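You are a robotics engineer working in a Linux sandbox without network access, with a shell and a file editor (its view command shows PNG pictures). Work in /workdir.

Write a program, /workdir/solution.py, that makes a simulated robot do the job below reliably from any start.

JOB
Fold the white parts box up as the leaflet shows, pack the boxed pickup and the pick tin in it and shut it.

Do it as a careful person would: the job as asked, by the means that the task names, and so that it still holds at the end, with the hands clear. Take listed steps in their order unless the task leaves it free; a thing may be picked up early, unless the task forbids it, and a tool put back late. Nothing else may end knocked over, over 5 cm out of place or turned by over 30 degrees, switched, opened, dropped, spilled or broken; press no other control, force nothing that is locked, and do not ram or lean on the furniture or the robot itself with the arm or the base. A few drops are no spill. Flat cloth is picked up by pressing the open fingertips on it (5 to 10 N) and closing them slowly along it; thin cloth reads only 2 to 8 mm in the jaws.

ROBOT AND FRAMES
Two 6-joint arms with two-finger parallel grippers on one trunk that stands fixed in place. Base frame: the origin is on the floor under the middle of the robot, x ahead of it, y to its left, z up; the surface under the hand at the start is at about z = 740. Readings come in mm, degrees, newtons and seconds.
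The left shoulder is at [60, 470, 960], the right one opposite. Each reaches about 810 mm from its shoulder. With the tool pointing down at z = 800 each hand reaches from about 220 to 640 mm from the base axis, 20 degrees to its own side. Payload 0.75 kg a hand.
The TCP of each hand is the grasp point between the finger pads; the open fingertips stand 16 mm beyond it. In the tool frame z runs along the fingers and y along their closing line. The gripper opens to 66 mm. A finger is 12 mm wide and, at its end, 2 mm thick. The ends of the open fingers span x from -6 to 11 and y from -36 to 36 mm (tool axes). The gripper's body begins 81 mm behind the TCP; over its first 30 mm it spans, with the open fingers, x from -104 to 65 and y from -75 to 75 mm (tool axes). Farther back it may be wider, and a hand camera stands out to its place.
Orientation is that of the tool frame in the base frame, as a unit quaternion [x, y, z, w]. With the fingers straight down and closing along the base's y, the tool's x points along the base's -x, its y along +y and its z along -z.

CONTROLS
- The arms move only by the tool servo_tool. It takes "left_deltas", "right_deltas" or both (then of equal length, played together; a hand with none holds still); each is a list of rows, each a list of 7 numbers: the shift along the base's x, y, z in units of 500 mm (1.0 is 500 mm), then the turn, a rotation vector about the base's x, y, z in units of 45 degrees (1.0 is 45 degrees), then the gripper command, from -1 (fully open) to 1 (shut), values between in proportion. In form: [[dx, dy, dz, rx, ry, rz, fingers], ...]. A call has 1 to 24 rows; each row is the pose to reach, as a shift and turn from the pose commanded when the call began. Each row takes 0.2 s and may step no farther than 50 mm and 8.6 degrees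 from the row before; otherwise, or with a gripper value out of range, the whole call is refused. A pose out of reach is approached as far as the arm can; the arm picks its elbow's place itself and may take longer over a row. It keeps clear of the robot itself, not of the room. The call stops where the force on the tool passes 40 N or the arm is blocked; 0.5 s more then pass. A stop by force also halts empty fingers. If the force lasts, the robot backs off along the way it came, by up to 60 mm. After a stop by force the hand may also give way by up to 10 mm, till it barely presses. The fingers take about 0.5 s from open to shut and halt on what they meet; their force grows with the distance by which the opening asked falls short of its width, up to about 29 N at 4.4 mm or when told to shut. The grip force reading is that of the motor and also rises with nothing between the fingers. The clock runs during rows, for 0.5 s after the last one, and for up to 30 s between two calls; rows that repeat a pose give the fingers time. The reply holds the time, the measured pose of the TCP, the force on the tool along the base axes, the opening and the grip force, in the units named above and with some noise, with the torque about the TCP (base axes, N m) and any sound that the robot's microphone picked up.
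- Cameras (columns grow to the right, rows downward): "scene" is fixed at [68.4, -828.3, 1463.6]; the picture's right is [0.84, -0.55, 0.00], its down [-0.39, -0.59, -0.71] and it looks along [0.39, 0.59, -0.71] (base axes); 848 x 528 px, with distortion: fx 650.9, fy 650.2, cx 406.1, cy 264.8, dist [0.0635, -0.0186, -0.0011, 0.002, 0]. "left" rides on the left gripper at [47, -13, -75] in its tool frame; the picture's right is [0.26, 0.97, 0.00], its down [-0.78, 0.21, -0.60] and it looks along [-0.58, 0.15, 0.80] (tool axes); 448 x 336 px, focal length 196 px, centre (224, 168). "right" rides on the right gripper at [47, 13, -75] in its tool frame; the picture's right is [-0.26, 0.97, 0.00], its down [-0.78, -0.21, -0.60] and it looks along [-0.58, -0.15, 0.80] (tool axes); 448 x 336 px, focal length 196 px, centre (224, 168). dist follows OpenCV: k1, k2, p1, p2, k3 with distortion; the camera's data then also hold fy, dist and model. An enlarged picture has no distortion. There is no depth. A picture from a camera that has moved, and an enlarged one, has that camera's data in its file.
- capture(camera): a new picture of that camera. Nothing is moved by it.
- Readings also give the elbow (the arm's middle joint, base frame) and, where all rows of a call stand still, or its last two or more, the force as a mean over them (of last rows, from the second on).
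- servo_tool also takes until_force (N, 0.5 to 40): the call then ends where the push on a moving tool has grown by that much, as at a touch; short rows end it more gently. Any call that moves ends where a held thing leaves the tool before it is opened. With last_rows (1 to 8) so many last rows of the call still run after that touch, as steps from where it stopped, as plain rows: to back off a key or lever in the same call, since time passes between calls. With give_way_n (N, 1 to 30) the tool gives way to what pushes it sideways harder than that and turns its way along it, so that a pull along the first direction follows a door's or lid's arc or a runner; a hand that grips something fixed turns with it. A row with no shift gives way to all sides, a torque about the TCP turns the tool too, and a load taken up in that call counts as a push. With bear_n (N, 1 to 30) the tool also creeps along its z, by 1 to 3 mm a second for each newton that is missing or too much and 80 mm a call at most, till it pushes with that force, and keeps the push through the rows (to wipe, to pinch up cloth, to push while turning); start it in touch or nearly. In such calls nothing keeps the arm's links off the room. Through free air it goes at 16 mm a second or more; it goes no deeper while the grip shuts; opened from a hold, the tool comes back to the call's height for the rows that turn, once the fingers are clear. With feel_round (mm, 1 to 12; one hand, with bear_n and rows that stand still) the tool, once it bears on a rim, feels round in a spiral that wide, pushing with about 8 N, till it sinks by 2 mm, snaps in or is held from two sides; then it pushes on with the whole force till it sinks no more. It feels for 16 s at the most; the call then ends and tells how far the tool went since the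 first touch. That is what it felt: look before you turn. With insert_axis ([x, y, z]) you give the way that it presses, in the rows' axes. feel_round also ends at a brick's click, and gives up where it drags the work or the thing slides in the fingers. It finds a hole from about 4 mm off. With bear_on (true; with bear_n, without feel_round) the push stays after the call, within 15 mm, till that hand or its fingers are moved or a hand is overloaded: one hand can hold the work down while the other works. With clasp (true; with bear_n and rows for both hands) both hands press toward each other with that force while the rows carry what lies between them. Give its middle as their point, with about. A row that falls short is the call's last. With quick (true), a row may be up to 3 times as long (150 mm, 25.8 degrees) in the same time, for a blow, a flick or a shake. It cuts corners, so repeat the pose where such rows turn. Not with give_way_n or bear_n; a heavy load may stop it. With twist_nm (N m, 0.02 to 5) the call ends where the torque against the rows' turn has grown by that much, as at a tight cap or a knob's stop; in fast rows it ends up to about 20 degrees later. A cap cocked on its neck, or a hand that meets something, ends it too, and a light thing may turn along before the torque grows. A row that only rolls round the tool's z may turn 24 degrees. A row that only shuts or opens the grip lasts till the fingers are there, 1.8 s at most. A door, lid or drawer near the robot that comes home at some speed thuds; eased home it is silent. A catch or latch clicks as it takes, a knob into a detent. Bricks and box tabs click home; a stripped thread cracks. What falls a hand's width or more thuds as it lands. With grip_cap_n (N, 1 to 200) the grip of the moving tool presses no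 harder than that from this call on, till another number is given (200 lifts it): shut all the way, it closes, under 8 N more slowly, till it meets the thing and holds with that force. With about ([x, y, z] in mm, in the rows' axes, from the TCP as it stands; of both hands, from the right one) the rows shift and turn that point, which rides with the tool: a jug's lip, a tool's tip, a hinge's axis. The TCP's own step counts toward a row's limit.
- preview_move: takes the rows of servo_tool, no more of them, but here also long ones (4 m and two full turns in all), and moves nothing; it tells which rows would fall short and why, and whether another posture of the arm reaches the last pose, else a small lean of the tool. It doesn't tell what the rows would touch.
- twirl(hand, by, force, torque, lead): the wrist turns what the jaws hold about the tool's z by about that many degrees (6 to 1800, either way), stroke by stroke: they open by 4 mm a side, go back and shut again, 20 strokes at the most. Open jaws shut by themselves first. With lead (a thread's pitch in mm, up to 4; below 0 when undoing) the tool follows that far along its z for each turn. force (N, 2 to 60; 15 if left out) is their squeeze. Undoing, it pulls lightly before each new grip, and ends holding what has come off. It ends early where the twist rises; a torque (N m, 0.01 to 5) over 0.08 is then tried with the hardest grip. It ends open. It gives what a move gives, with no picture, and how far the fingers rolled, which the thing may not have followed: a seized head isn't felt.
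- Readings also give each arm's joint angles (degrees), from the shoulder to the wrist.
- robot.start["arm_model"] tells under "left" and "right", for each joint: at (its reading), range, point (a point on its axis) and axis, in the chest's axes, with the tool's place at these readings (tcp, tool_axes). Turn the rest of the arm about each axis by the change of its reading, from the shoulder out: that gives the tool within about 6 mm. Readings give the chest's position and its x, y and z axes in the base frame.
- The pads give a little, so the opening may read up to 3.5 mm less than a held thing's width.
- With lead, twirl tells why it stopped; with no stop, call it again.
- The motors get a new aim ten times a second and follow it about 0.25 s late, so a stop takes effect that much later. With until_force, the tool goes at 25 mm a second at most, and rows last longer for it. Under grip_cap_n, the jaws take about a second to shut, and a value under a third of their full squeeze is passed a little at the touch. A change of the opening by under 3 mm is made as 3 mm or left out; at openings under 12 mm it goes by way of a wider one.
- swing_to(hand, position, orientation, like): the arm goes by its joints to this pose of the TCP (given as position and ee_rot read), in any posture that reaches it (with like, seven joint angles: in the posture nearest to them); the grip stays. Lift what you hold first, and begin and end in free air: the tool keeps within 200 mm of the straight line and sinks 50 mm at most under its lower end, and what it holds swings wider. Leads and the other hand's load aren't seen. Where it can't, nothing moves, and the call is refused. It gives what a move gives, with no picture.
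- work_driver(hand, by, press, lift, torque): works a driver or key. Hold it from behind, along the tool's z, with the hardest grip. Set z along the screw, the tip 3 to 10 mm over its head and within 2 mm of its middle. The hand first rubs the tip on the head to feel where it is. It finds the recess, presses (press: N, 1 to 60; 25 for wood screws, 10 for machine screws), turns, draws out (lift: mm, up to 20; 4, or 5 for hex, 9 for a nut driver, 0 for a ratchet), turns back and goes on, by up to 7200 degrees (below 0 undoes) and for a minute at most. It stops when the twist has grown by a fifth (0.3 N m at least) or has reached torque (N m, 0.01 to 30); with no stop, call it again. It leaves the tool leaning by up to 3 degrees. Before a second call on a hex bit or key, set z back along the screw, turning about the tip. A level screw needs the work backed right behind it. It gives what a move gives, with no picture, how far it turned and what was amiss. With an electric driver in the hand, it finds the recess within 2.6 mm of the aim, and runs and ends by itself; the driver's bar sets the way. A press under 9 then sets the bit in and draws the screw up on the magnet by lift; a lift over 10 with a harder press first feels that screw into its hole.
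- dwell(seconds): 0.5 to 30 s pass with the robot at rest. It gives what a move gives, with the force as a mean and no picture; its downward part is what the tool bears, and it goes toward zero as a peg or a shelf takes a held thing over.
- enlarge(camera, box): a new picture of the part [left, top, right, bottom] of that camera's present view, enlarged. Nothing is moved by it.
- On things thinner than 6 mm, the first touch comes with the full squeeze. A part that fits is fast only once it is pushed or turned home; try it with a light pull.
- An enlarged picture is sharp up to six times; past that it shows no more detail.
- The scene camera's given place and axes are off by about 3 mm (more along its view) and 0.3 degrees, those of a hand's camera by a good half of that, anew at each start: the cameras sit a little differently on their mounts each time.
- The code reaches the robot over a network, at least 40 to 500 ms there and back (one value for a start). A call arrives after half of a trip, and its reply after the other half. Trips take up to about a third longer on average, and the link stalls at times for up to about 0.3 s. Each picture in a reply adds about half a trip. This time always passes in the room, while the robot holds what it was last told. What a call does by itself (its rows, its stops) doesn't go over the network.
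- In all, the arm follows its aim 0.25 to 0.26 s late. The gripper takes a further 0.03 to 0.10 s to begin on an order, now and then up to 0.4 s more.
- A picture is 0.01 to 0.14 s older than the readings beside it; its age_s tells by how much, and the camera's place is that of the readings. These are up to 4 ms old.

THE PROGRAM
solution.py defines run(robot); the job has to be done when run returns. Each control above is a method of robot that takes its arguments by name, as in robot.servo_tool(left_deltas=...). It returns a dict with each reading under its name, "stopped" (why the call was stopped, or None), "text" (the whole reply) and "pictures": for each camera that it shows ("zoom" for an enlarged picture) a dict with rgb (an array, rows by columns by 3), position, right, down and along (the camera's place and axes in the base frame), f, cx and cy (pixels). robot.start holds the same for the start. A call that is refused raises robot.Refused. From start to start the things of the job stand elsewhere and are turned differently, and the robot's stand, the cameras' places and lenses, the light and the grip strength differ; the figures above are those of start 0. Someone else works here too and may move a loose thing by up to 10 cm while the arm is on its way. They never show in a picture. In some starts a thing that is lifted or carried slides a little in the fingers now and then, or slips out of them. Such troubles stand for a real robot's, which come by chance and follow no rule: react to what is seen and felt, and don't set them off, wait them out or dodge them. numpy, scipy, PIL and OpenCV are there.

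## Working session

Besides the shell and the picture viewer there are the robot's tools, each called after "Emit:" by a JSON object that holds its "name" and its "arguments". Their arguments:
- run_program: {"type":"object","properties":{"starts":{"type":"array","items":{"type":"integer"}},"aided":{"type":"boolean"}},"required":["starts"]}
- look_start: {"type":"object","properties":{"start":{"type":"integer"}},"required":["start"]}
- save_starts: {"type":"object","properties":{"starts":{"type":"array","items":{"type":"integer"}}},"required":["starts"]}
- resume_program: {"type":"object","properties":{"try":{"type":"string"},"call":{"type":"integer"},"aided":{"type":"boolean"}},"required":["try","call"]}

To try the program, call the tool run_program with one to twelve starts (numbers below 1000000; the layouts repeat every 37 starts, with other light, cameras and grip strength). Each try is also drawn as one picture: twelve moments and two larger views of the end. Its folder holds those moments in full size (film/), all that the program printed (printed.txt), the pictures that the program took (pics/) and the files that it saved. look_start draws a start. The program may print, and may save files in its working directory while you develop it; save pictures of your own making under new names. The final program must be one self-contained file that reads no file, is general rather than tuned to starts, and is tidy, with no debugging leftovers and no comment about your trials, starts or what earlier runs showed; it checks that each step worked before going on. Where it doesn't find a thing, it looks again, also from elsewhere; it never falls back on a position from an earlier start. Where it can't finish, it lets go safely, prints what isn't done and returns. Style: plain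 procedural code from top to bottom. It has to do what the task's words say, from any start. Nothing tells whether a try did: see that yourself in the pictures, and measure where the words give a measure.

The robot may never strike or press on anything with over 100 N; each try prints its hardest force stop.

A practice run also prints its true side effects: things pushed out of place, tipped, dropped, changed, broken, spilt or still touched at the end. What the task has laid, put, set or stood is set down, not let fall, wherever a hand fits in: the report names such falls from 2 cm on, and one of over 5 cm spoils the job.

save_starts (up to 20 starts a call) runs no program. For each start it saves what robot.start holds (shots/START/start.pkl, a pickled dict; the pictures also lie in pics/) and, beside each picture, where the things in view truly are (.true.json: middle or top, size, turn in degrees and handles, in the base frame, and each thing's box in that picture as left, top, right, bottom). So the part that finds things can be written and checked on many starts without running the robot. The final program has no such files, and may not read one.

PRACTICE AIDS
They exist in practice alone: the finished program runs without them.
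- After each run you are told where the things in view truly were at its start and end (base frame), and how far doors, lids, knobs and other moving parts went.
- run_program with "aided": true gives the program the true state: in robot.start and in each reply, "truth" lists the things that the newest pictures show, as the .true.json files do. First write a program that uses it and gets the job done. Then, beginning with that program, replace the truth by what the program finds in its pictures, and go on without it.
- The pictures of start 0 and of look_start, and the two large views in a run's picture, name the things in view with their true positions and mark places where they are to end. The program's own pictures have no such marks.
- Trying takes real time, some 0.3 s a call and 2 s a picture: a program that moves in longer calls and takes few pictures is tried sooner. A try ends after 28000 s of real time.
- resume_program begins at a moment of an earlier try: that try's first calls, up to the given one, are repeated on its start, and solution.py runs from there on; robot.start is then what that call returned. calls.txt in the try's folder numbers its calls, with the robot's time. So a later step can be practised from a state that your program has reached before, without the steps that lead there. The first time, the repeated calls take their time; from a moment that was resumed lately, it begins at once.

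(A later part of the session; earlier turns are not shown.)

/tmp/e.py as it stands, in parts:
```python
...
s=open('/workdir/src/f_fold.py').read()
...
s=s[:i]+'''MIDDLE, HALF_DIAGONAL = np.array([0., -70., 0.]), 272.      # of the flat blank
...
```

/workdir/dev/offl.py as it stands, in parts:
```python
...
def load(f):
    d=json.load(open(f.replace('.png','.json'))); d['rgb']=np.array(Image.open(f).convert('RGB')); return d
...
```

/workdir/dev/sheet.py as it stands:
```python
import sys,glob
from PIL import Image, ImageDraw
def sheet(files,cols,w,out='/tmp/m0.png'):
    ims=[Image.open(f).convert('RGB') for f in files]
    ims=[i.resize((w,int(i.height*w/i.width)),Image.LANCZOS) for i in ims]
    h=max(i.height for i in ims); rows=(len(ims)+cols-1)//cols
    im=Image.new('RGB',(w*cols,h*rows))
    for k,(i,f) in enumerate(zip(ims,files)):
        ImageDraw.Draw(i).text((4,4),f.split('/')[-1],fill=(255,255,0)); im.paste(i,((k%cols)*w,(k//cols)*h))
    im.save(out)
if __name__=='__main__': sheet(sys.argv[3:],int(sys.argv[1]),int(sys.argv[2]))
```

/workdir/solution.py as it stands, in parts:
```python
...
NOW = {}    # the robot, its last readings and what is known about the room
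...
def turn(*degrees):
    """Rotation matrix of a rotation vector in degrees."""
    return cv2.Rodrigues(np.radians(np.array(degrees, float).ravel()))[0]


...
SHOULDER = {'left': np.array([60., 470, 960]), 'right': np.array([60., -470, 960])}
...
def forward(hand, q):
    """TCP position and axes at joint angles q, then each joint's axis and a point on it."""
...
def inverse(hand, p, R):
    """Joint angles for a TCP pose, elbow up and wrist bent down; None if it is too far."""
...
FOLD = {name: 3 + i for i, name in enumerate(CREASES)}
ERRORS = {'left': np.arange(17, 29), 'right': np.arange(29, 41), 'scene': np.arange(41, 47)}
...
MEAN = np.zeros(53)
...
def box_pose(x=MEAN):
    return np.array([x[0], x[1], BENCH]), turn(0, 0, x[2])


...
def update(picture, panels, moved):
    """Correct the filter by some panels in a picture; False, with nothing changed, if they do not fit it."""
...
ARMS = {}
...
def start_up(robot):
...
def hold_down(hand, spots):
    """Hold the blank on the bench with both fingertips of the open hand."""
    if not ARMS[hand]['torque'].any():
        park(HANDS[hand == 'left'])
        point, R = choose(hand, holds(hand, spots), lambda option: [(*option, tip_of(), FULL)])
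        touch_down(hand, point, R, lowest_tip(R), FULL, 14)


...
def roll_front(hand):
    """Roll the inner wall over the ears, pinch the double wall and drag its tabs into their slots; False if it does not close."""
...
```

```bash
cd /workdir && sed -n 758,1060p solution.py
```

```text
def rows_of(hand, plan):
    """Commanded poses for a plan, in small enough steps; the quicker fingers get theirs a row later."""
    arm, rows = ARMS[hand], []
    p0, R0 = arm['command']
    for q, torque, gap in plan:
        arm['way'] = np.clip(arm['way'] + (q - arm['q'] + (torque - arm['torque']) / STIFFNESS) / .15, -1, 1)
        sag, friction = sag_and_friction(hand, q, torque)
        lead = torque / STIFFNESS + friction * arm['way'] - sag - arm['sag']
        p, R = forward(hand, q - MEAN[ERRORS[hand][:6]] + lead)[:2]
        spin = turn_of(R @ R0.T)
        count = int(max(np.linalg.norm(p - p0) / 49, np.linalg.norm(spin) / 8.5)) + 1
        rows += [(p0 + part * (p - p0), turn(part * spin) @ R0, arm['gap']) for part in np.arange(1, count + 1) / count]
        p0, R0 = p, R
        arm.update(q=q, torque=torque, gap=gap)
    return rows + [(p0, R0, arm['gap'])]


def send(**call):
    """One call to the arms; False if it is refused or stopped, or falls short."""
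    try:
        NOW['reply'] = reply = NOW['robot'].servo_tool(**call)
    except NOW['robot'].Refused:
        return False
    NOW['clicks'] += reply['text'].count('click')
    return not reply['stopped'] and 'out of reach' not in reply['text']


def play(plans, **limits):
    """Play the hands' plans together; False if the robot stopped them."""
    rows = {hand: rows_of(hand, plan) for hand, plan in plans.items()}
    count = max(map(len, rows.values()))
    for first in range(0, count, 24):
        deltas = {}
        for hand, own in rows.items():
            p0, R0 = ARMS[hand]['command']
            part = (own + own[-1:] * count)[first:min(first + 24, count)]
            deltas[hand + '_deltas'] = [[*map(float, (p - p0) / 500), *map(float, turn_of(R @ R0.T) / 45),
                                         float(np.clip(1 - 2 * gap / FULL, -1, 1))] for p, R, gap in part]
            ARMS[hand]['command'] = part[-1][:2]
        if not send(**deltas, **limits):
            for hand in rows:
                settle(hand)
            return False
    return True


def follow(hand, poses, pace=7., **limits):
    """Move through poses one call at a time, going on where a panel slips off a finger."""
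    slipped = False
    for pose in poses:
        for _ in range(3):
            if play({hand: through(hand, [pose], pace)}, **limits):
                if slipped:
                    learn_sag(hand)
                slipped = False
                break
            if 'left the tool' not in str(NOW['reply']['stopped']):
                raise Failed(f'the {hand} hand was stopped')
            slipped = True


def learn_sag(hand):
    """In free air, put the miss of the last move down to the arm's sag."""
    arm = ARMS[hand]
    miss = joints(hand) - arm['q']
    if np.abs(miss + arm['sag']).max() > 5:
        arm['sag'] = np.zeros(6)
        settle(hand)
    else:
        arm.update(sag=arm['sag'] + miss, q=arm['q'] + miss)


def start_up(robot):
    NOW.update(robot=robot, reply=robot.start, mount={}, clicks=0, tucked=False)
    NOW.update(edge=ROBOT_PLATE[0], leaflet=np.full(PLAN.shape[:2], 999.))
    MEAN[PLACE] = 400, -100, 0      # only the viewpoint from which the search reckons the blank's outline
    for hand in HANDS:
        (p, R), (eye, axes) = read_pose(robot.start, hand), camera_axes(robot.start['pictures'][hand])
        NOW['mount'][hand] = ((eye - p) @ R, R.T @ axes)
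        ARMS[hand] = dict(sag=np.zeros(6), gap=opening(hand))
        settle(hand)
    NOW['overview'] = prepare(robot.start['pictures']['scene'], 'scene')


# ---------------------------------------------------------------- choosing poses

ROBOT_PLATE = (178., 850.)      # the robot's own base plate reaches to this x and this z
ROBOT_POST = 85.                # the radius of the post under that plate
HAND_SHAPE = np.array(          # balls round the gripper, tool frame: x, y, z, radius
    [(0, y, z, 24) for y in (-54, -27, 0, 27, 54) for z in (-100, -125)]
    + [(0, 0, z, 38) for z in (-140, -170, -200)]
    + [(-85, 0, -110, 32), (-85, 0, -135, 32), (-50, 0, -130, 22), (50, 0, -80, 26)], float)
FRONTWARD = np.array([0., 1., 0.])
SIDEWAYS = [(abs(sideways) / 3, (finger, sideways)) for finger in (1, -1) for sideways in range(-30, 31, 10)]


def leaning(out, finger, lean=0., sideways=0.):
    """Tool axes that close along out, with one finger away from it and the hand leaning toward it."""
    upright = np.array([np.cross(finger * out, UP), -finger * out, -UP]).T
    return turn(lean * np.cross(UP, out)) @ turn(sideways * out) @ upright


def hand_balls(hand, q, gap):
    """Middles (base frame) and radii of balls round the hand and forearm, then round the fingers."""
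    p, R, _, points = forward(hand, q)
    fingers = [(0, side * (gap / 2 + .2 * back), 16 - back, 4 + .3 * back) for side in (1, -1) for back in (10, 35, 60)]
    shape = np.vstack([HAND_SHAPE, fingers])
    forearm = np.linspace(points[3], points[2], 7)[1:]
    return np.vstack([forearm, p + shape[:, :3] @ R.T]), np.r_[np.full(6, 34.), shape[:, 3]]


def arm_balls(hand, fingers_only):
    """Middles and radii of balls that fill a whole arm as it stands, or its fingers."""
    q = joints(hand)
    p, R, _, points = forward(hand, q)
    fingers = np.array([(0, side * (opening(hand) / 2 + .2 * back), 16 - back, 4 + .3 * back)
                        for side in (1, -1) for back in range(5, 65, 7)])
    balls = [(p + fingers[:, :3] @ R.T, fingers[:, 3])]
    if not fingers_only:
        bend = SHOULDER[hand] + turn(0, 0, q[0]) @ turn(0, q[1], 0) @ (UPPER_ARM * UP)
        balls += [hand_balls(hand, q, opening(hand)), (np.linspace(points[2], points[3], 13), np.full(13, 40)),
                  (np.linspace(SHOULDER[hand], bend, 13), np.full(13, 45)), (SHOULDER[hand] - [0 * UP, 90 * UP], [85, 95])]
    return [np.concatenate(column) for column in zip(*balls)]


def card_distance(points, frames):
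    """Distance of points of the box frame from the nearest panel."""
    nearest = np.full(len(points), np.inf)
    for name, (R, shift) in frames.items():
        own, poly = (points - shift) @ R, np.array(PANELS[name][3])
        beside = np.maximum(np.maximum(poly.min(0) - own[:, :2], own[:, :2] - poly.max(0)), 0)
        nearest = np.minimum(nearest, np.sqrt((beside ** 2).sum(1) + own[:, 2] ** 2))
    return nearest


def clearance(hand, q, gap, frames):
    """How far a hand keeps from the other, the robot's plate, the card and the leaflet, which leans back."""
    balls, radii = hand_balls(hand, q, gap)
    other = HANDS[hand == 'left']
    others, other_radii = hand_balls(other, ARMS[other]['q'], ARMS[other]['gap'])
    apart = (np.linalg.norm(balls[:, None] - others, axis=2) - radii[:, None] - other_radii).min() - 10
    as_read = hand_balls(hand, q - MEAN[ERRORS[hand][:6]], gap)[0]
    plate = np.linalg.norm(np.maximum(np.minimum(balls, as_read)[:, [0, 2]] - ROBOT_PLATE, 0), axis=1)
    body = in_box(balls[:-6])
    card = np.minimum(card_distance(body, frames), body[:, 2]) - radii[:-6]
    leaflet = np.maximum(NOW['leaflet'][cells(balls)] + .4 * (balls[:, 2] - BENCH), balls[:, 2] - BENCH - 280)
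    return min(apart, (plate - radii).min(), card.min() + 5, (leaflet - radii).min())


def ease(hand, q, gap, frames):
    """How far a pose keeps from the joints' limits and from all around it, roughly in mm."""
    if q is None:
        return -99.
    limits = min(2 * (67 - q[1]), q[2] - 28, q[4] - 10, 2 * (122 - q[4]), 110 - abs(q[3]), 172 - abs(q[5]))
    return limits if limits < 0 else min(limits, clearance(hand, q, gap, frames))


def easiest(hand, options, poses_of, frames=None):
    """Of (cost, option) pairs, the margin and option whose poses (point, R, tip, gap) are easiest for the arm."""
    frames, best = frames or panel_frames(MEAN[3:17]), (-np.inf, -99., None)
    for cost, option in sorted(options, key=lambda pair: pair[0]):
        if 25 - cost > best[0]:
            margin = min(25, *(ease(hand, solve(hand, *pose[:3]), pose[3], frames) for pose in poses_of(option)))
            score = margin - cost - 100 * (margin < 0)
            best = max(best, (score, margin, option), key=lambda entry: entry[0])
    return best[1:]


def choose(hand, options, poses_of, frames=None, least=0.):
    margin, option = easiest(hand, options, poses_of, frames)
    if margin < least:
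        raise Failed(f'the {hand} hand has no room for its work')
    return option


def homeward(hand, point):
    return unit((in_box(SHOULDER[hand]) - point) * [1, 1, 0])


def postures(hand, point, yaws=range(-180, 180, 30)):
    """Tool axes, with a cost, that point down or lean back toward the hand's own shoulder."""
    axis = np.cross(UP, homeward(hand, point))
    return [(lean / 6 + abs(off) / 30 + abs(yaw) / 180, turn(lean * turn(0, 0, off) @ axis) @ turn(0, 0, yaw) @ DOWN)
            for lean in (0, 12, 24, 36, 48) for off in ((0, -35, 35) if lean else (0,)) for yaw in yaws]


# ---------------------------------------------------------------- getting about

def above(hand, point, R, tip, height):
    """The point at some height over another, drawn in toward the shoulder as far as the arm needs."""
    for back in range(0, 200, 10):
        top = np.r_[point[:2], max(point[2], height)] + back * homeward(hand, point)
        q = solve(hand, top, R, tip)
        if q is not None and q[2] > 24:
            return top
    raise Failed(f'the {hand} hand cannot get over its work')


def rise(hand, height):
    """Plan a move straight up, if the fingertips are lower than a height."""
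    point, R = tool_in_box(hand, tip_of())
    if ARMS[hand]['torque'].any():
        adopt(hand)
    if point[2] > height - 10:
        return []
    return line(hand, above(hand, point, R, tip_of(), height), R, tip_of(), ARMS[hand]['gap'], pace=25)


def flight(hand, goal, gap, height):
    """Plan the lowest clear way to the joint angles that goal gives for a height."""
    frames, ways = panel_frames(MEAN[3:17]), []
    for extra in (0, 40, 80, 130, 190):
        start = rise(hand, height + extra)
        plan = arc(hand, goal(height + extra), gap, start)
        ways.append((min(clearance(hand, q, gap, frames) for q, _, _ in plan[len(start):]), plan))
        if ways[-1][0] > 3:
            break
    return max(ways, key=lambda way: way[0])[1]


def glide(hand, plan, most=99.):
    """Move through free air, to end no farther than so many mm off."""
    if not play({hand: plan}):
        raise Failed(f'the {hand} hand was stopped on its way')
    miss = np.linalg.norm(forward(hand, joints(hand))[0] - forward(hand, plan[-1][0])[0])
    if miss > most:
        raise Failed(f'the {hand} hand meets something on its way')
    learn_sag(hand)


def fly(hand, point, R, tip, gap, height=95., check=False):
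    """Go to a pose in free air, over anything lower than a height; check has the hand look before it sinks."""
    glide(hand, flight(hand, lambda height: solve(hand, above(hand, point, R, tip, height), R, tip), gap, height))
    if check:
        watch(hand)
    top = above(hand, point, R, tip, min(height, point[2] + 50))
    plan = line(hand, top, R, tip, gap, pace=25) if tool_in_box(hand, tip)[0][2] > top[2] + 10 else []
    if np.linalg.norm(tool_in_box(hand, tip)[0] - point) > 5 or plan:
        glide(hand, line(hand, point, R, tip, gap, pace=20, after=plan), 11)


def choose_parking(hand):
    """Turn the resting arm as far outward as it takes to clear the scene camera's view of the bench."""
    eye, scored = camera_pose(NOW['overview'])[0], []
    for outward in range(0, 121, 20):
        spin = turn(0, 0, outward * np.sign(SHOULDER[hand][1]))
        q = inverse(hand, SHOULDER[hand] + spin @ [240, 0, -10], spin @ DOWN)
        p, _, _, points = forward(hand, q)
        arm = np.vstack([np.linspace(a, b, 8) for a, b in zip(points[1:4], [points[2], points[3], p])])
        inside = ([300, 500] - np.abs(onto_bench(eye, arm)[:, :2] - [430, -30])).min(1)
        scored.append((inside.clip(0, 100).sum() + outward, outward, q))
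    ARMS[hand]['parked'] = min(scored)[2]


def park(*hands, height=110.):
    for hand in hands:
        if np.abs(ARMS[hand]['q'] - ARMS[hand]['parked']).max() > 6:
            glide(hand, flight(hand, lambda _: ARMS[hand]['parked'], FULL, height))


def lowest_tip(R):
    """The corner of the closed fingertips that meets a level face first."""
    return tip_of() - np.clip(R[2] * [40, 14, 0], [-6, -2, 0], [6, 2, 0])


def touch_down(hand, point, R, tip, gap, force, approach=16 * UP):
    """Set a point of the tool on the work from above and press on it."""
    fly(hand, point + approach, R, tip, gap, check=True)
    glide(hand, line(hand, point + 6 * UP, R, tip, gap, pace=4))
    plan = line(hand, point, R, tip, gap, pace=3)
    if not play({hand: line(hand, point, R, tip, gap, push=-force * UP, after=plan)}):
        raise Failed(f'the {hand} hand was stopped as it pressed')


def holds(hand, spots):
    """Ways to press on some spots of the blank, given best first, with the hand leaning to its own side."""
    origin, axes = box_pose()
    return [(4 * rank + abs(lean - 24) / 6 + abs(yaw) / 180,
             (np.r_[spot, 2 * HALF_CARD], turn(0, 0, yaw) @ turn(0, way * lean, 0) @ DOWN))
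            for rank, spot in enumerate(spots) if (origin + axes[:, :2] @ spot)[0] > NOW['edge'] + 20
            for yaw in range(-180, 180, 20) for lean in (12, 24, 36, 45) for way in (1, -1)
            if way * sin(yaw + MEAN[2]) * SHOULDER[hand][1] > 250]


def hold_down(hand, spots):
    """Hold the blank on the bench with both fingertips of the open hand."""
    if not ARMS[hand]['torque'].any():
        park(HANDS[hand == 'left'])
        point, R = choose(hand, holds(hand, spots), lambda option: [(*option, tip_of(), FULL)])
        touch_down(hand, point, R, lowest_tip(R), FULL, 14)


def lift_off(*hands):
    """Take the pressure off first, so that nothing is dragged, then rise."""
    plans = {}
    for hand in hands:
        point, R = tool_in_box(hand, tip_of())
        plans[hand] = line(hand, point + 2 * UP, R, tip_of(), ARMS[hand]['gap'])
        plans[hand] = line(hand, point + 12 * UP, R, tip_of(), ARMS[hand]['gap'], after=plans[hand])
    play(plans)


# ---------------------------------------------------------------- looking
```

```bash
cd /workdir && sed -n 1140,1256p solution.py; sed -n 1420,1545p solution.py; sed -n 1940,2107p solution.py
```

```text
def grip_for(hand, spots, shift, spin):
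    """The margin and the hold with which a hand best slides the blank by one of some spots."""
    return easiest(hand, holds(hand, spots), lambda option: [
        (point, option[1], tip_of(), 0) for point in (option[0], turn(0, 0, spin) @ option[0] + shift)])


def drag(grips, shift, spin, force):
    """Press closed fingertips on the blank and shift and turn it, in its own frame; False if they are stopped."""
    count, plans = int(max(2, (np.linalg.norm(shift) + 4 * abs(spin)) / 8)), {}
    if min(margin for margin, _ in grips.values()) < 0:
        raise Failed('no hand can slide the box')
    for hand, (_, hold) in grips.items():
        touch_down(hand, *hold, lowest_tip(hold[1]), 0, force)
    for hand, (_, (point, R)) in grips.items():
        path = [turn(0, 0, part * spin) @ point + part * shift for part in np.linspace(0, 1, count + 1)]
        plans[hand] = [step_at(hand, b, R, lowest_tip(R), 0, force * (.45 * unit(b - a) - UP)) for a, b in zip(path, path[1:])]
        plans[hand].append(step_at(hand, path[-1], R, lowest_tip(R), 0, -force * UP))
    done = play(plans)
    lift_off(*grips)
    if done:
        MEAN[PLACE] += turn(0, 0, MEAN[2]) @ shift + [0, 0, spin]
    return done


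def slide(goal, force):
    """Slide the blank toward a place (x, y, turn); turning takes both hands."""
    shift, spin = np.r_[goal[:2] - MEAN[:2], 0] @ turn(0, 0, MEAN[2]), np.clip(goal[2] - MEAN[2], -35, 35)
    front = [(0, 110), (0, 165), (55, 110), (55, 165)] if angle('front') + angle('top') < 2 else []
    empty = not any(packed(item) for item in PLACES)
    grips = {'left': grip_for('left', front + [(0, 20), (35, 20)] * empty, shift, spin),
             'right': grip_for('right', [(0, -210), (0, -160), (35, -210)], shift, spin)}
    if abs(spin) < 2.5 or min(margin for margin, _ in grips.values()) < 3:
        spin, floor = 0., [(0, -20), (35, -20)] * empty
        grips = {'right': grip_for('right', floor + [(0, -160), (0, -210)], shift, spin)}
        if grips['right'][0] < 3:
            grips = {'left': grip_for('left', floor + front, shift, spin)}
    return drag(grips, shift, spin, force)


def turning_point():
    """A point with room for the blank all round it; its ends may pass under the robot's plate."""
    things = covered_by(NOW['overview'], [item_corners(item, PLACES[item]) for item in PLACES], 3)
    blocked = things | (NOW['room'] < 0) & (PLAN[..., 0] > NOW['edge'] + 25)
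    room = np.minimum(distance_from(blocked), np.linalg.norm(PLAN[..., :2], axis=2) - ROBOT_POST) - HALF_DIAGONAL
    handy = (PLAN[..., 0] > max(290, NOW['edge'] + 90)) & (np.abs(PLAN[..., 1]) < 240)
    score = np.where(handy, np.minimum(room, 25) - np.linalg.norm(PLAN[..., :2] - [400, 0], axis=2) / 20, -np.inf)
    cell = np.unravel_index(score.argmax(), score.shape)
    if room[cell] < -10:
        raise Failed('there is no room to turn the box round')
    return PLAN[cell]


def turn_round():
    """Turn a flat blank whose lid lies to the left, stroke by stroke, with a hand on either side of its middle."""
    spots = [(u, v) for u in (-55, 0, 55) for v in range(-260, 170, 35)]
    spots += [(u, v) for u in (-112, 112) for v in (-110, -50, 0, 50)]
    for _ in range(14):
        if abs(MEAN[2]) < 20:
            return
        away = in_box(turning_point()) - MIDDLE
        spin = np.clip(-MEAN[2], -32, 32) * (np.linalg.norm(away) < 25)
        shift, grips = away + MIDDLE - turn(0, 0, spin) @ MIDDLE, {}
        for hand in HANDS:
            best = MIDDLE + [20, 120 * np.sign(SHOULDER[hand][1]), 0] @ turn(0, 0, MEAN[2] + spin / 2)
            grips[hand] = grip_for(hand, sorted(spots, key=lambda spot: np.linalg.norm(spot - best[:2]))[:4], shift, spin)
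        drag(grips, shift, spin, 9)
        park(*HANDS)
        find_blank()
    raise Failed('the box does not turn round')


def work_x(panel=''):
    """The floor's x for work on a panel: well on the bench, and as far off a near leaflet as that panel allows."""
    foot = PLAN[(NOW['leaflet'] < 0) & (np.abs(PLAN[..., 1] + 100) < 180), 0].min(initial=999)
    by_foot = {'far': (302, 356, 356, 392), 'near': (387, 392, 392, 392)}.get(panel.split(' ')[0], (348, 392, 392, 392))
    return max(np.interp(foot, (465, 530, 554, 590), by_foot), NOW['edge'] + 98)


def bring_to(y, panel=''):
    """Slide the blank, square to the bench, to where a panel is in reach."""
    goal, corners = np.array([work_x(panel), y, 0]), in_box(np.vstack(panel_corners()))
    for aside, points in ((FRONT_WORK, corners), (PACKING, corners[corners[:, 2] > 20])):
        if not panel.startswith('far') and NOW['leaflet'][cells(points + goal)].min(initial=99) < 5:
            goal[1] = max(y, aside)
    if goal[0] < 330:       # the hand then finds room only past the leaflet's end
        goal[1] = max(y, FRONT_WORK)
    force, anew = 9., NOW.pop('retrying', False)
    for attempt in range(8):
        miss = MEAN[PLACE] - goal
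        too_near = panel.startswith('near') and MEAN[0] - np.mean(PANELS[panel][3], 0)[1] * sin(MEAN[2]) < 380
        if (np.abs(miss) < [12, 20, 6]).all() and not too_near and (attempt or not anew):
            return
        let_go()
        inside = {item: in_box(PLACES[item][[0, 1, 3]]) for item in PLACES if packed(item)}
        if not slide(goal + [6 * too_near, 0, 0], force):
            force = max(4, force - 3)
        park(*HANDS)
        find_blank()
        for item, spot in inside.items():
            PLACES[item][:2] = MEAN[:2] + (turn(0, 0, MEAN[2]) @ spot)[:2]
    raise Failed('the box does not slide to its place')


# ---------------------------------------------------------------- folding with one hand
# One fingertip presses on the card inside a crease. The other takes the panel by its cut edge,
# and the hand rolls about the first. Card springs back to about 0.6 of a fold, so it takes a
# few bites, and the last one folds the panel far over.

PINCHES = {     # crease: a point on it, the way out from it, the panel's width, the hand's dip toward its edge
    'far side': ((86.5, -15), (1, 0), 51.7, 4.), 'near side': ((-86.5, -15), (-1, 0), 51.7, 3.6),
    'far wing': ((82.5, -222), (1, 0), 44., 2.8), 'near wing': ((-82.5, -222), (-1, 0), 44., 2.8),
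    'flap': ((0, -287), (0, -1), 44.7, 2.8), 'top': ((0, 132.5), (0, 1), 56.8, 3.2)}


def bite(hand, crease, fold, overfold, attempt):
    wall = {side + ' side': (78, angle(side + ' side'), 94)}
    measure(hand, **wall, **{ear: (-36, 53, 70) if stroke is sweep else (30, 95, 104)})


def on_inner_wall(option, folds, along, force=0., off=0., low=14.):
    """One fingertip on the inner wall's outer face, some way along from its crease; the other backs the front wall, low down."""
    finger, sideways = option
    frames = panel_frames(np.r_[folds, np.zeros(11)])
    axes, shift = frames['inner']
    point = axes @ [0, 139.5 + along, -HALF_CARD] + shift + off * FRONTWARD
    across, up = 83.1 - point[1], point[2] - low
    if sum(folds) < 165:
        lean, gap = np.interp(folds[0], [0, 60], [42, 55]), np.interp(folds[0], [15, 75], [0, FULL])
    else:
        lean, gap = np.clip(np.degrees(np.arctan2(up, across)), 0, 55), min(FULL, np.hypot(up, across))
    return point, leaning(FRONTWARD, finger, lean, sideways), tip_of(gap, finger), gap, force * axes[:, 2]


def on_front_wall(option, fold, force=0., off=0.):
    """The lower fingertip on the front wall's outer face, with the upper one well over the inner wall."""
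    finger, sideways = option
    axes, shift = frames_with(front=fold)['front']
    point = axes @ [0, 81.6 + 36, -HALF_CARD] + shift + off * FRONTWARD
    return point, leaning(FRONTWARD, finger, 55, sideways), tip_of(FULL, -finger), FULL, force * axes[:, 2]


def stroke_front(hand, stages, folds=()):
    """Push the front wall through some folds, if any, then the inner wall through some stages."""
    def poses(option):
        return [on_front_wall(option, *fold) for fold in folds] + [on_inner_wall(option, *stage) for stage in stages]

    option = choose(hand, SIDEWAYS, lambda option: [pose[:4] for pose in poses(option)[::3]],
                    frames_with(front=90, top=90, inner=90))
    fly(hand, *poses(option)[0][:4], height=145, check=True)
    follow(hand, poses(option)[1:], grip_cap_n=200)
    return option


def raise_front(hand):
    """A fingertip under the curled inner wall raises the front wall, far enough for it to stay half up."""
    front, top, inner = now = angle('front'), angle('top'), angle('inner')
    stages = [(now, 36, 0, 32), (now, 36, .5, 8)]
    stages += [((fold, top + 9, inner + 14), 36, 1.5) for fold in (15, 30, 45, 60, 74, 86) if fold > front]
    stroke_front(hand, stages + [((fold, top + 3, inner + 4), 36) for fold in (58, 28)])
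    play({hand: rise(hand, 140)})
    expect(FOLD['top'], top + 5, 2)
    measure(hand, front=(front, 44, 60), inner=(inner - 8, inner + 3, inner + 20))


def break_wall_top(hand):
    """Clamp the inner wall and the narrow top together and bend them over, so that the top's crease gives.
    It would else stay stiff and leave all the fold to its neighbour."""
    def pose(option, front, top, inner, gap, along=3.):
        finger, sideways = option
        frames = frames_with(front=front, top=top, inner=inner)
        axes, shift = frames['top' if along < 7 else 'inner']
        R = leaning(FRONTWARD, finger, 90 - front - top - inner, sideways)
        return axes @ [0, 132.5 + along, 0] + shift, R, tip_of() + [6 * finger * np.sign(sideways), 0, 0], gap, NO_PUSH

    front, top, inner = now = angle('front'), angle('top'), angle('inner')
    bent = [(40, fold, 0, 0) for fold in (35, 50) if fold > top + inner] + [(35, 65, 0, 0), (30, 80, 0, 0)]
    stages = [(*now, 56, 75), (*now, 46, 30), (*now, 30), (front, top + inner, 0, 0)] + bent
    stages += [(38, 55, 0, 0), (42, 40, 4, 0), (42, 38, 8, 44), (42, 38, 8, 56, 75)]
    option = choose(hand, SIDEWAYS, lambda option: [pose(option, *stage)[:4] for stage in stages])
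    fly(hand, *pose(option, *stages[0])[:4], height=130)
    follow(hand, [pose(option, *stage) for stage in stages[1:]], grip_cap_n=200)
    expect(FOLD['inner'], min(inner, 12), 3)
    measure(hand, front=(25, 42, 56), top=(0, 40, 56))


def pinch_front(hand, finger, sideways):
    """Close the double wall. The hand rocks as it squeezes, to lift the tabs, which would else wedge on the floor."""
    height = tool_in_box(hand, tip_of(opening(hand), finger))[0][2]

    def rock(lean, gap):
        point = np.array([0, 83.1 - max(gap, min(opening(hand), gap + 12), 8) / 2, height])
        play({hand: line(hand, point, leaning(FRONTWARD, finger, lean, sideways), tip_of(), gap, least=4)})

    for lean, gap in ((-2, 28), (2, 20), (6, 12), (6, 0), (0, 0)):
        rock(lean, gap)
    for _ in range(4):
        if opening(hand) > 9.5:
            for lean in (-6, 0, 7, 0):
                rock(lean, 0)
    return height


def roll_front(hand):
    """Roll the inner wall over the ears, pinch the double wall and drag its tabs into their slots; False if it does not close."""
    front, top, inner = now = angle('front'), angle('top'), angle('inner')
    if top + inner < 75:
        folds, stages = [], [(now, 22, 0, 45), (now, 22, 0, 20), (now, 22, .5, 5)]
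        stages += [((fold, top + 5, inner + 5), 22, 1.5) for fold in (62, 76) if fold > front]
        stages += [((86, max(top + 5, 42), 32), 22, 2), ((87, 60, 32), 23, 3), ((87, 78, 32), 26, 3), ((88, 86, 38), 34, 2)]
    else:
        folds = [(40, 0, 36), (40, 0), (55, 1), (72, 2), (90, 3.5)]
        stages = [((90, 50, 38), 32, 0, 0, 32), ((90, 64, 48), 36, .5, 0, 28), ((90, 74, 50), 40, 1, 0, 20)]
    finger, sideways = stroke_front(hand, stages + [((90, 84, 52), 43), ((90, 86, 64), 43)], folds)
    point, R = np.array([0, 78.5, pinch_front(hand, finger, sideways)]), leaning(FRONTWARD, finger, 0, sideways)
    closed = 6 < opening(hand) < 11
    if closed:
        for down, force, squeeze in ((0, 8, 18), (2, 14, 18), (4, 16, 14), (6, 14, 10)):
            play({hand: line(hand, point - down * UP, R, tip_of(), 0, -force * UP, least=5)}, grip_cap_n=squeeze)
        play({hand: line(hand, point - 6 * UP, R, tip_of(), 30, -6 * UP, least=3)})
    else:
        play({hand: line(hand, point, R, tip_of(), 56, least=5)})
    play({hand: rise(hand, 95)})
    return closed


def lock_front(hand):
    """Press the top of the double wall square over each tab; True if both have clicked into their slots."""
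    for u in (47, -47):
        point = np.array([u, 76.5, 55.])
        R = choose(hand, postures(hand, point, (-90, 90)), lambda R: [(point, R, tip_of(), 0)])
        touch_down(hand, point, R, lowest_tip(R), 0, 3)
        for force in (12, 20, 25, 25):
            if not play({hand: line(hand, point, R, lowest_tip(R), 0, -force * UP, least=5)}):
                break
        lift_off(hand)
    return NOW['clicks'] >= 2


# ---------------------------------------------------------------- moving the things to pack

def find_item(item):
SIDES = ('near', 'far')
LID_PARTS = {'far wing': (-2, 96), 'near wing': (-2, 96), 'flap': (-2, 80)}


def survey():
    """With the arms aside, find the blank and the things to pack, and map the bench."""
    find_blank(0)
    picture = photo('scene')
    for item in ITEMS:
        see_item(picture, item)
    map_room(picture)


def get_ready():
    survey()
    for hand in HANDS:
        calibrate(hand)
    survey()


def make_room():
    clear_way()
    if abs(MEAN[2]) > 45:
        turn_round()


def raise_side(side):
    crease, overfold = side + ' side', 155.5 if side == 'far' else 157.
    fold_up('right', crease, 62, 147, SIDE_WORK)
    for _ in range(4):
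        if angle(crease) < 87.8:
            bring_to(SIDE_WORK, crease)
            hold_down('left', [(0, 160), (0, 110)])
            overfold = min(164, press_side('right', side, overfold) + np.clip(90 - angle(crease), 0, 5))
    let_go()
    if angle(crease) < 85:
        raise Failed(f'the {crease} does not stay upright')


def turn_ear_in(side, end):
    ear = f'{side} {end} ear'
    hand, holder, y = ('right', 'left', SIDE_WORK) if end == 'back' else ('left', 'right', FRONT_WORK)
    for _ in range(5):
        if angle(ear) < 86:
            bring_to(y, ear)
            hold_down(holder, [(0, v * np.sign(SHOULDER[holder][1])) for v in (60, 110)])
            fold_ear(hand, side, end)
    if angle(ear) < 86:
        raise Failed(f'the {ear} does not stay in')
    if side == 'near':
        let_go()


def close_front():
    if angle('front') < 10:
        NOW['clicks'] = 0
        curl_inner_wall()
    bring_to(FRONT_WORK)
    hold_down('right', [(0, -50), (0, -110)])
    for attempt in itertools.count():
        curl = angle('top') + angle('inner')
        if angle('front') >= 28 and (curl >= 75 or curl >= 42 and angle('top') >= 22):
            break
        if attempt == 7:
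            raise Failed('the front wall does not stay bent')
        if angle('front') >= 28:
            break_wall_top('left')
        else:
            raise_front('left')
        hold_down('right', [(0, -50), (0, -110)])
    if angle('front') < 80:
        square_sides('left')
        if not roll_front('left'):
            expect(FOLD['top'], 55, 4)
            raise Failed('the inner wall does not go down')
    square = [FOLD[crease] for crease in ('front', 'far side', 'near side', 'far front ear', 'near front ear')]
    expect(square + [FOLD['top'], FOLD['inner']], [89.5] * 5 + [80, 99], [.7] * 5 + [4, 4])
    if not lock_front('left'):
        expect(FOLD['top'], 55, 4)
        raise Failed('the tabs do not click home')
    expect(square + [FOLD['top'], FOLD['inner']], 89.7, .3)
    let_go()


def raise_wing(side):
    fold_up('right', side + ' wing', 90, 168, FRONT_WORK)


def raise_flap():
    """Bend the flap up, and see that both wings still stand."""
    for side in SIDES:
        raise_wing(side)
    fold_up('right', 'flap', 50, 100, FRONT_WORK)
    near = view_from('right', np.array([0., -215, 110]))
    park('right')
    if not look([close_up()] + [near] * bool(near), 3, LID_PARTS):
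        raise Failed('the box is not where it was')
    if min(angle('far wing'), angle('near wing')) < 87 or angle('flap') < 47:
        raise Failed('the wings and the flap do not stay up')


def withdraw(hand):
    """Take the pressure off, back a hand out the way its fingers point, and park it."""
    point, R = tool_in_box(hand, tip_of())
    if hand == 'left' and any(holding(item) for item in ITEMS):
        play({hand: line(hand, np.r_[point[:2], 6], R, tip_of(), 0, pace=5)}, until_force=8)
        settle(hand)
        point = tool_in_box(hand, tip_of())[0]
    if point[2] < 150:
        if ARMS[hand]['torque'].any():
            lift_off(hand)
        point, R = tool_in_box(hand, tip_of())
        gap = min(FULL, max(ARMS[hand]['gap'], opening(hand) + 8 * (opening(hand) > 2)))
        plan = line(hand, point, R, tip_of(), gap, least=2)
        away = above(hand, point - 45 * R[:, 2] + 15 * UP, R, tip_of(), 0)
        play({hand: line(hand, away, R, tip_of(), gap, pace=15, after=plan)})
    park(hand)


def let_go():
    """Withdraw both hands; if the right one is stopped, it goes again once the left is away."""
    with contextlib.suppress(Failed):
        withdraw('right')
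    withdraw('left')
    withdraw('right')


STEPS = [       # the name, the work, and the creases that may stand anywhere in some range when it is broken off
    ('look round', get_ready, {}),
    ('make room', make_room, {}),
    *((f'raise the {side} side', partial(raise_side, side),
       {side + ' side': (-2, 98), side + ' front ear': (-48, 4), side + ' back ear': (-48, 4)}) for side in SIDES),
    *((f'turn in the {side} {end} ear', partial(turn_ear_in, side, end),
       {side + ' side': (76, 96), f'{side} {end} ear': (-48, 104)}) for end in ('back', 'front') for side in SIDES[::-1]),
    ('close the front wall', close_front, {'front': (-2, 92), 'inner': (-10, 66)}),
    *((f'raise the {side} wing', partial(raise_wing, side), {side + ' wing': (-2, 96)}) for side in SIDES),
    ('raise the flap', raise_flap, LID_PARTS),
    ('pack the box', pack, {}),
    ('shut the lid', shut, {'back': (-2, 92), 'lid': (-8, 96), 'flap': (20, 95)})]


def work(name, step, sprung):
    """Do a step, with a fresh look before each new attempt; False if it cannot be done."""
    for attempt in range(4):
        try:
            NOW['retrying'] = attempt > 0
            if attempt:
                let_go()
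                find_blank(8, sprung)
            step()
            return True
        except Exception as trouble:
            print(f'Trying to {name}: {trouble}.')
    return False


def run(robot):
    start_up(robot)
    for hand in HANDS:
        choose_parking(hand)
    for number, step in enumerate(STEPS):
        if not work(*step):
            print('Not done:', ', '.join(name for name, _, _ in STEPS[number:]))
            with contextlib.suppress(Failed):
                let_go()
            return
    print('The box is folded, packed and shut.')
```

```bash
cd /workdir && ls runs/081_start200/pics | tail -70 | tr '\n' ' '; ls dev; cat runs/081_start206/printed.txt
```

```text
505_left.json 505_left.png 514_left.json 514_left.png 515_zoom.json 515_zoom.png 523_left.json 523_left.png 530_left.json 530_left.png 534_zoom.json 534_zoom.png 537_left.json 537_left.png 544_left.json 544_left.png 547_zoom.json 547_zoom.png 549_right.json 549_right.png 554_left.json 554_left.png 567_left.json 567_left.png 568_zoom.json 568_zoom.png 582_left.json 582_left.png 584_zoom.json 584_zoom.png 596_left.json 596_left.png 612_zoom.json 612_zoom.png 613_scene.json 613_scene.png 614_zoom.json 614_zoom.png 616_right.json 616_right.png 623_zoom.json 623_zoom.png 625_right.json 625_right.png 640_left.json 640_left.png 656_zoom.json 656_zoom.png 657_scene.json 657_scene.png 658_zoom.json 658_zoom.png 660_right.json 660_right.png 667_zoom.json 667_zoom.png 669_right.json 669_right.png 684_left.json 684_left.png 701_zoom.json 701_zoom.png 703_right.json 703_right.png 710_zoom.json 710_zoom.png 712_right.json 712_right.png 727_left.json 727_left.png bites.py
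dry.py
dry2.py
ed.py
evali.py
evall.py
evalt.py
evalv.py
evalw.py
fake.py
final.py
item_view.py
kin.py
last.sh
lg.sh
map.py
mk.sh
offl.py
relocate.py
replay.py
roll.py
room_test.py
sheet.py
sides.py
true_pose.npy
util.py
vis.py
why.py
xlib.py
carrying the pickup: the left hand was stopped on its way
Trying to close the front wall: the left hand cannot reach its work.
Trying to close the front wall: the right hand meets something on its way.
Trying to close the front wall: the right hand meets something on its way.
The box is folded, packed and shut.
```

```bash
cd /workdir && cat dev/dry2.py | head -60; cat dev/fake.py | head -80; grep -n "JOINT_LOW\|JOINT_HIGH\|FRONT_WORK =\|FRONT_WORK,\|SIDE_WORK" solution.py | head; grep -n -A32 "^def inverse" solution.py
```

```text
# usage: dry2.py RUN checkpoint first_step [x y th] : planning-only run with a fake robot and no vision
exec(open('/workdir/dev/fake.py').read())
S.checkpoint=lambda *a:None; S.rep=lambda *a:None; S.fine=lambda *a:None; S.note=lambda *a:None
S.holding=lambda i:S.ARMS["left"]["gap"]==0
S.look=lambda *a,**k:True; S.photo=lambda *a,**k:None; S.see_item=lambda *a:True
rf=S.roll_front
def roll(h): rf(h); S.NOW['clicks']=2
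S.roll_front=roll
sd=S.set_down
def set_down(item,take,goal,lean):
    r=sd(item,take,goal,lean); S.PLACES[item]=goal.copy(); return r
S.set_down=set_down
import glob
f=Fake(); S.restore(f,os.path.basename(glob.glob('/workdir/runs/'+sys.argv[1]+'*')[0]),sys.argv[2]); S.DEV['strict']=True
if len(sys.argv)>5: S.MEAN[:3]=[float(a) for a in sys.argv[5:8]]
S.work(S.STEPS[int(sys.argv[3]):int(sys.argv[4])])
import sys,os,types
sys.path.insert(0,'/workdir'); os.makedirs('/tmp/fk',exist_ok=True); os.chdir('/tmp/fk')
import solution as S, numpy as np
from scipy.spatial.transform import Rotation
class Fake:
    def dwell(s,**k): return S.NOW["reply"]
    verbose=False
    def servo_tool(s,**k):
        r=dict(S.NOW['reply'],stopped=None,text=''); r.pop('truth',None)
        for h in S.HANDS:
            if h+'_deltas' in k:
                if s.verbose: print(h,'\n',np.array(k[h+'_deltas'])*[500,500,500,45,45,45,33])
                p,R=S.forward(h,S.ARMS[h]['q']-S.MEAN[S.ERRORS[h][:6]])[:2]
                r[h+'_position']=p; r[h+'_ee_rot']=Rotation.from_matrix(R).as_quat(); r[h+'_gripper_width']=S.ARMS[h]['gap']
                if s.verbose: print('q',S.ARMS[h]['q'])
        return r
S.log=lambda *a:print(*a)
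53:JOINT_LOW = np.array([-175., -104, 2, -175, -105, -175])
54:JOINT_HIGH = np.array([175., 70, 178, 175, 126, 175])
710:    return q if q is not None and (q > JOINT_LOW).all() and (q < JOINT_HIGH).all() else None
1223:    for aside, points in ((FRONT_WORK, corners), (PACKING, corners[corners[:, 2] > 20])):
1939:SIDE_WORK, FRONT_WORK, PACKING, LID_WORK = -95., -35., 10., -55.    # the floor's y at which each part is in reach
1968:    fold_up('right', crease, 62, 147, SIDE_WORK)
1971:            bring_to(SIDE_WORK, crease)
1981:    hand, holder, y = ('right', 'left', SIDE_WORK) if end == 'back' else ('left', 'right', FRONT_WORK)
73:def inverse(hand, p, R):
74-    """Joint angles for a TCP pose, elbow up and wrist bent down; None if it is too far."""
75-    w = p - HAND_LENGTH * R[:, 2] - SHOULDER[hand]
76-    d, a = np.linalg.norm(w), np.linalg.norm(UPPER_ARM)
77-    if d >= a + FOREARM:
78-        return None
79-    rise = np.arcsin(w[2] / d)
80-    upper = rise + np.arccos((a * a + d * d - FOREARM ** 2) / (2 * a * d)) + np.arctan2(UPPER_ARM[0], UPPER_ARM[2])
81-    lower = rise - np.arccos((FOREARM ** 2 + d * d - a * a) / (2 * FOREARM * d))
82-    q = np.degrees([np.arctan2(w[1], w[0]), np.pi / 2 - upper, upper - lower])
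83-    M = (turn(0, 0, q[0]) @ turn(0, q[1] + q[2] - 90, 0)).T @ R @ FLANGE.T
84-    wrist = [np.arctan2(M[1, 0], -M[2, 0]), np.arccos(np.clip(M[0, 0], -1, 1)), np.arctan2(M[0, 1], M[0, 2])]
85-    return np.r_[q, np.degrees(wrist)]
86-
87-
88-def read_pose(reply, hand):
89-    return np.array(reply[hand + '_position'], float), Rotation.from_quat(reply[hand + '_ee_rot']).as_matrix()
90-
91-
92-# ---------------------------------------------------------------- the blank's geometry
93-# Box frame: origin on the bench under the floor's middle, u across the blank, v toward the
94-# front wall, z up. Panel: parent, point on the crease, its axis, outline, which edges are cut.
95-
96-HALF_CARD = 1.5
97-
98-
99-def make_panels():
100-    panels = {'floor': (None, None, None, [(86.5, -81.6), (86.5, 81.6), (-86.5, 81.6), (-86.5, -81.6)], [])}
101-    for name, parent, v, half, cuts in (
102-            ('front', 'floor', 81.6, [(88, 81.6), (88, 132.5)], [0, 2]),
103-            ('top', 'front', 132.5, [(88, 132.5), (84, 139.5)], []),
104-            ('inner', 'top', 139.5, [(84, 139.5), (81, 189.3)], [0, 2]),
105-            ('back', 'floor', -81.6, [(87, -81.6), (87, -134)], [0, 2]),
```

```bash
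cd /workdir && python3 dev/sheet.py 4 440 runs/081_start200/pics/{582_left,584_zoom,596_left,612_zoom,640_left,656_zoom,684_left,727_left}.png; cat runs/081_start200/pics/596_left.json
```

```text
{"position": [464.3, 221.0, 925.7], "right": [0.2423, -0.6311, 0.7369], "down": [-0.6698, 0.4407, 0.5976], "along": [-0.7019, -0.6383, -0.316], "f": 196.4, "cx": 224.0, "cy": 168.0, "age_s": 0.032}
```

View /tmp/m0.png

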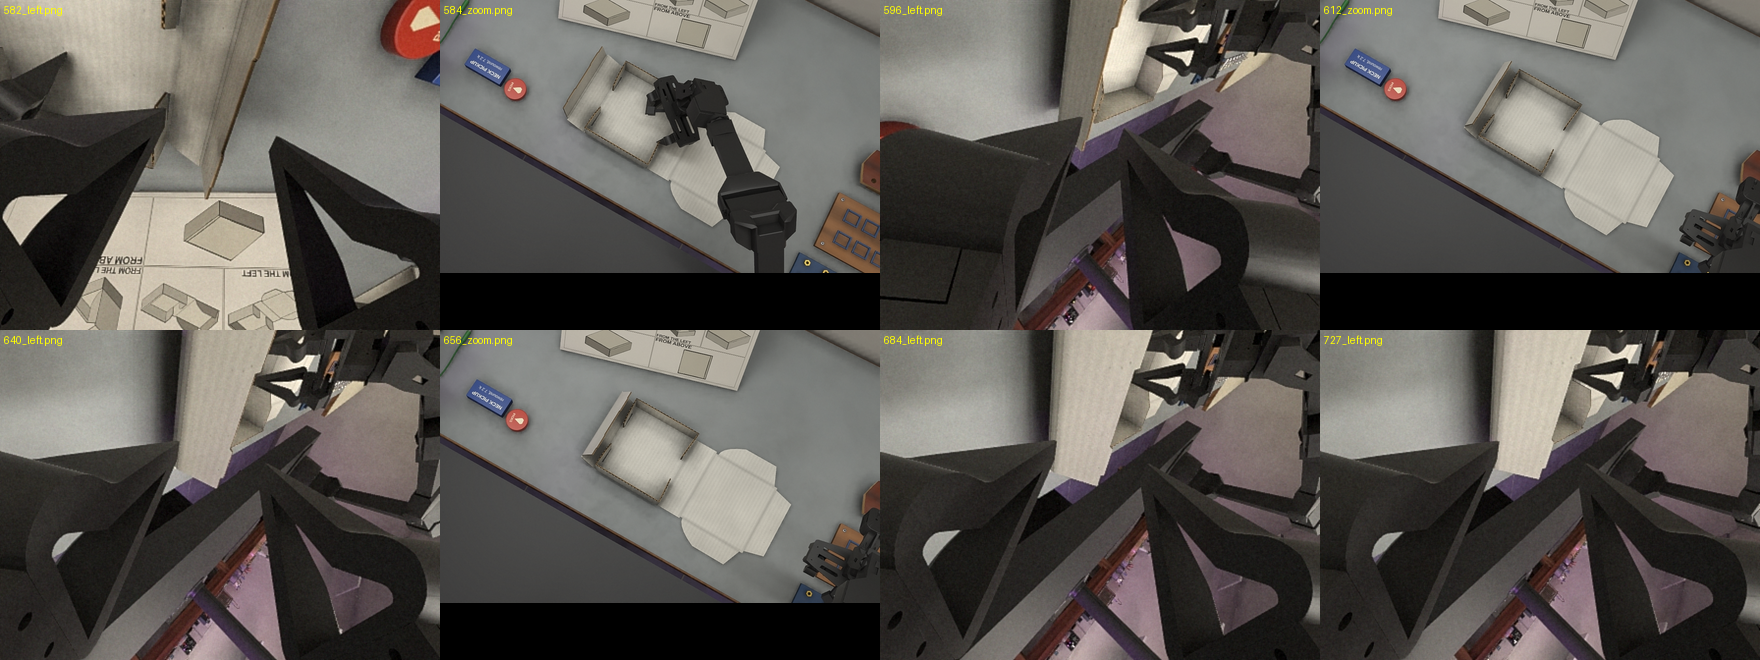

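```bash
cd /workdir && cat > /tmp/reach.py <<'E'
import sys, importlib.util, numpy as np
spec=importlib.util.spec_from_file_location('S',sys.argv[1]); S=importlib.util.module_from_spec(spec); spec.loader.exec_module(S)
import pickle,glob
from scipy.spatial.transform import Rotation
np.set_printoptions(precision=1,suppress=True,linewidth=200)
start=pickle.load(open(sorted(glob.glob('/workdir/shots/*/start.pkl'))[0],'rb'))
class Fake:
    class Refused(Exception): pass
    def __init__(s): s.start=start
    def servo_tool(s,**k):
        r=dict(S.NOW['reply'],stopped=None,text='')
        for h in S.HANDS:
            if h+'_deltas' in k:
                p,R=S.forward(h,S.ARMS[h]['q']-S.MEAN[S.ERRORS[h][:6]])[:2]
                r[h+'_position']=p; r[h+'_ee_rot']=Rotation.from_matrix(R).as_quat(); r[h+'_gripper_width']=max(S.ARMS[h]['gap'],8)
        return r
S.watch=lambda *a,**k:None; S.measure=lambda *a,**k:None
S.prepare=lambda *a:None
def setup(x,y,th,front,top,inner):
    S.start_up(Fake())
    S.MEAN[:3]=x,y,th; S.MEAN[3:17]=0
    for c in ('far side','near side','far front ear','near front ear','far back ear','near back ear'): S.MEAN[S.FOLD[c]]=90
    for c,a in zip(('front','top','inner'),(front,top,inner)): S.MEAN[S.FOLD[c]]=a
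    for h in S.HANDS:
        spin=S.turn(0,0,20*np.sign(S.SHOULDER[h][1]))
        q=S.inverse(h,S.SHOULDER[h]+spin@[240,0,-10],spin@S.DOWN); S.ARMS[h].update(parked=q,q=q)
        S.ARMS[h]['command']=S.forward(h,q)[:2]
    S.NOW['reply']=Fake().servo_tool(left_deltas=1,right_deltas=1)
    S.hold_down('right',[(0,-50),(0,-110)])
if __name__=='__main__':
    import traceback
    old=S.step_at
    def step_at(hand,point,R,tip,gap,*a):
        try: return old(hand,point,R,tip,gap,*a)
        except S.Failed:
            o,ax=S.box_pose(); print('   point',np.array(point),'q',S.inverse(hand,o+ax@(point-R@tip),ax@R),[f.name for f in traceback.extract_stack()[-6:-1]]); raise
    S.step_at=step_at
    ch=S.choose
    def choose(hand,options,*a,**k):
        o=ch(hand,options,*a,**k)
        if options is S.SIDEWAYS: print('   option',o)
        return o
    S.choose=choose
    for place in [(387,-37,-2),(380,-37,-2),(392,-35,0),(387,-25,-2),(387,-45,-4),(387,-37,-5)]:
        for now in [(45,40,10),(50,55,45)]:
            print(place,now)
            try: setup(*place,*now); print('   ',S.roll_front('left'))
            except S.Failed as e: print('   FAILED',e)
E
python3 /tmp/reach.py solution.py
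```

```text
(387, -37, -2) (45, 40, 10)
   option (-1, 10)
    True
(387, -37, -2) (50, 55, 45)
   option (-1, 10)
    True
(380, -37, -2) (45, 40, 10)
   option (-1, 10)
    True
(380, -37, -2) (50, 55, 45)
   option (-1, 10)
    True
(392, -35, 0) (45, 40, 10)
   option (-1, 10)
    True
(392, -35, 0) (50, 55, 45)
   option (-1, 10)
    True
(387, -25, -2) (45, 40, 10)
   option (1, 10)
   point [ 0.  49.  39.8] q [ -39.3   43.9   87.4  -52.3   46.8 -177.5] ['roll_front', 'stroke_front', 'follow', 'through', 'line']
   FAILED the left hand cannot reach its work
(387, -25, -2) (50, 55, 45)
   option (-1, 10)
    True
(387, -45, -4) (45, 40, 10)
   option (-1, 10)
    True
(387, -45, -4) (50, 55, 45)
   option (-1, 10)
    True
(387, -37, -5) (45, 40, 10)
   option (-1, 0)
    True
(387, -37, -5) (50, 55, 45)
   option (-1, 10)
    True
```

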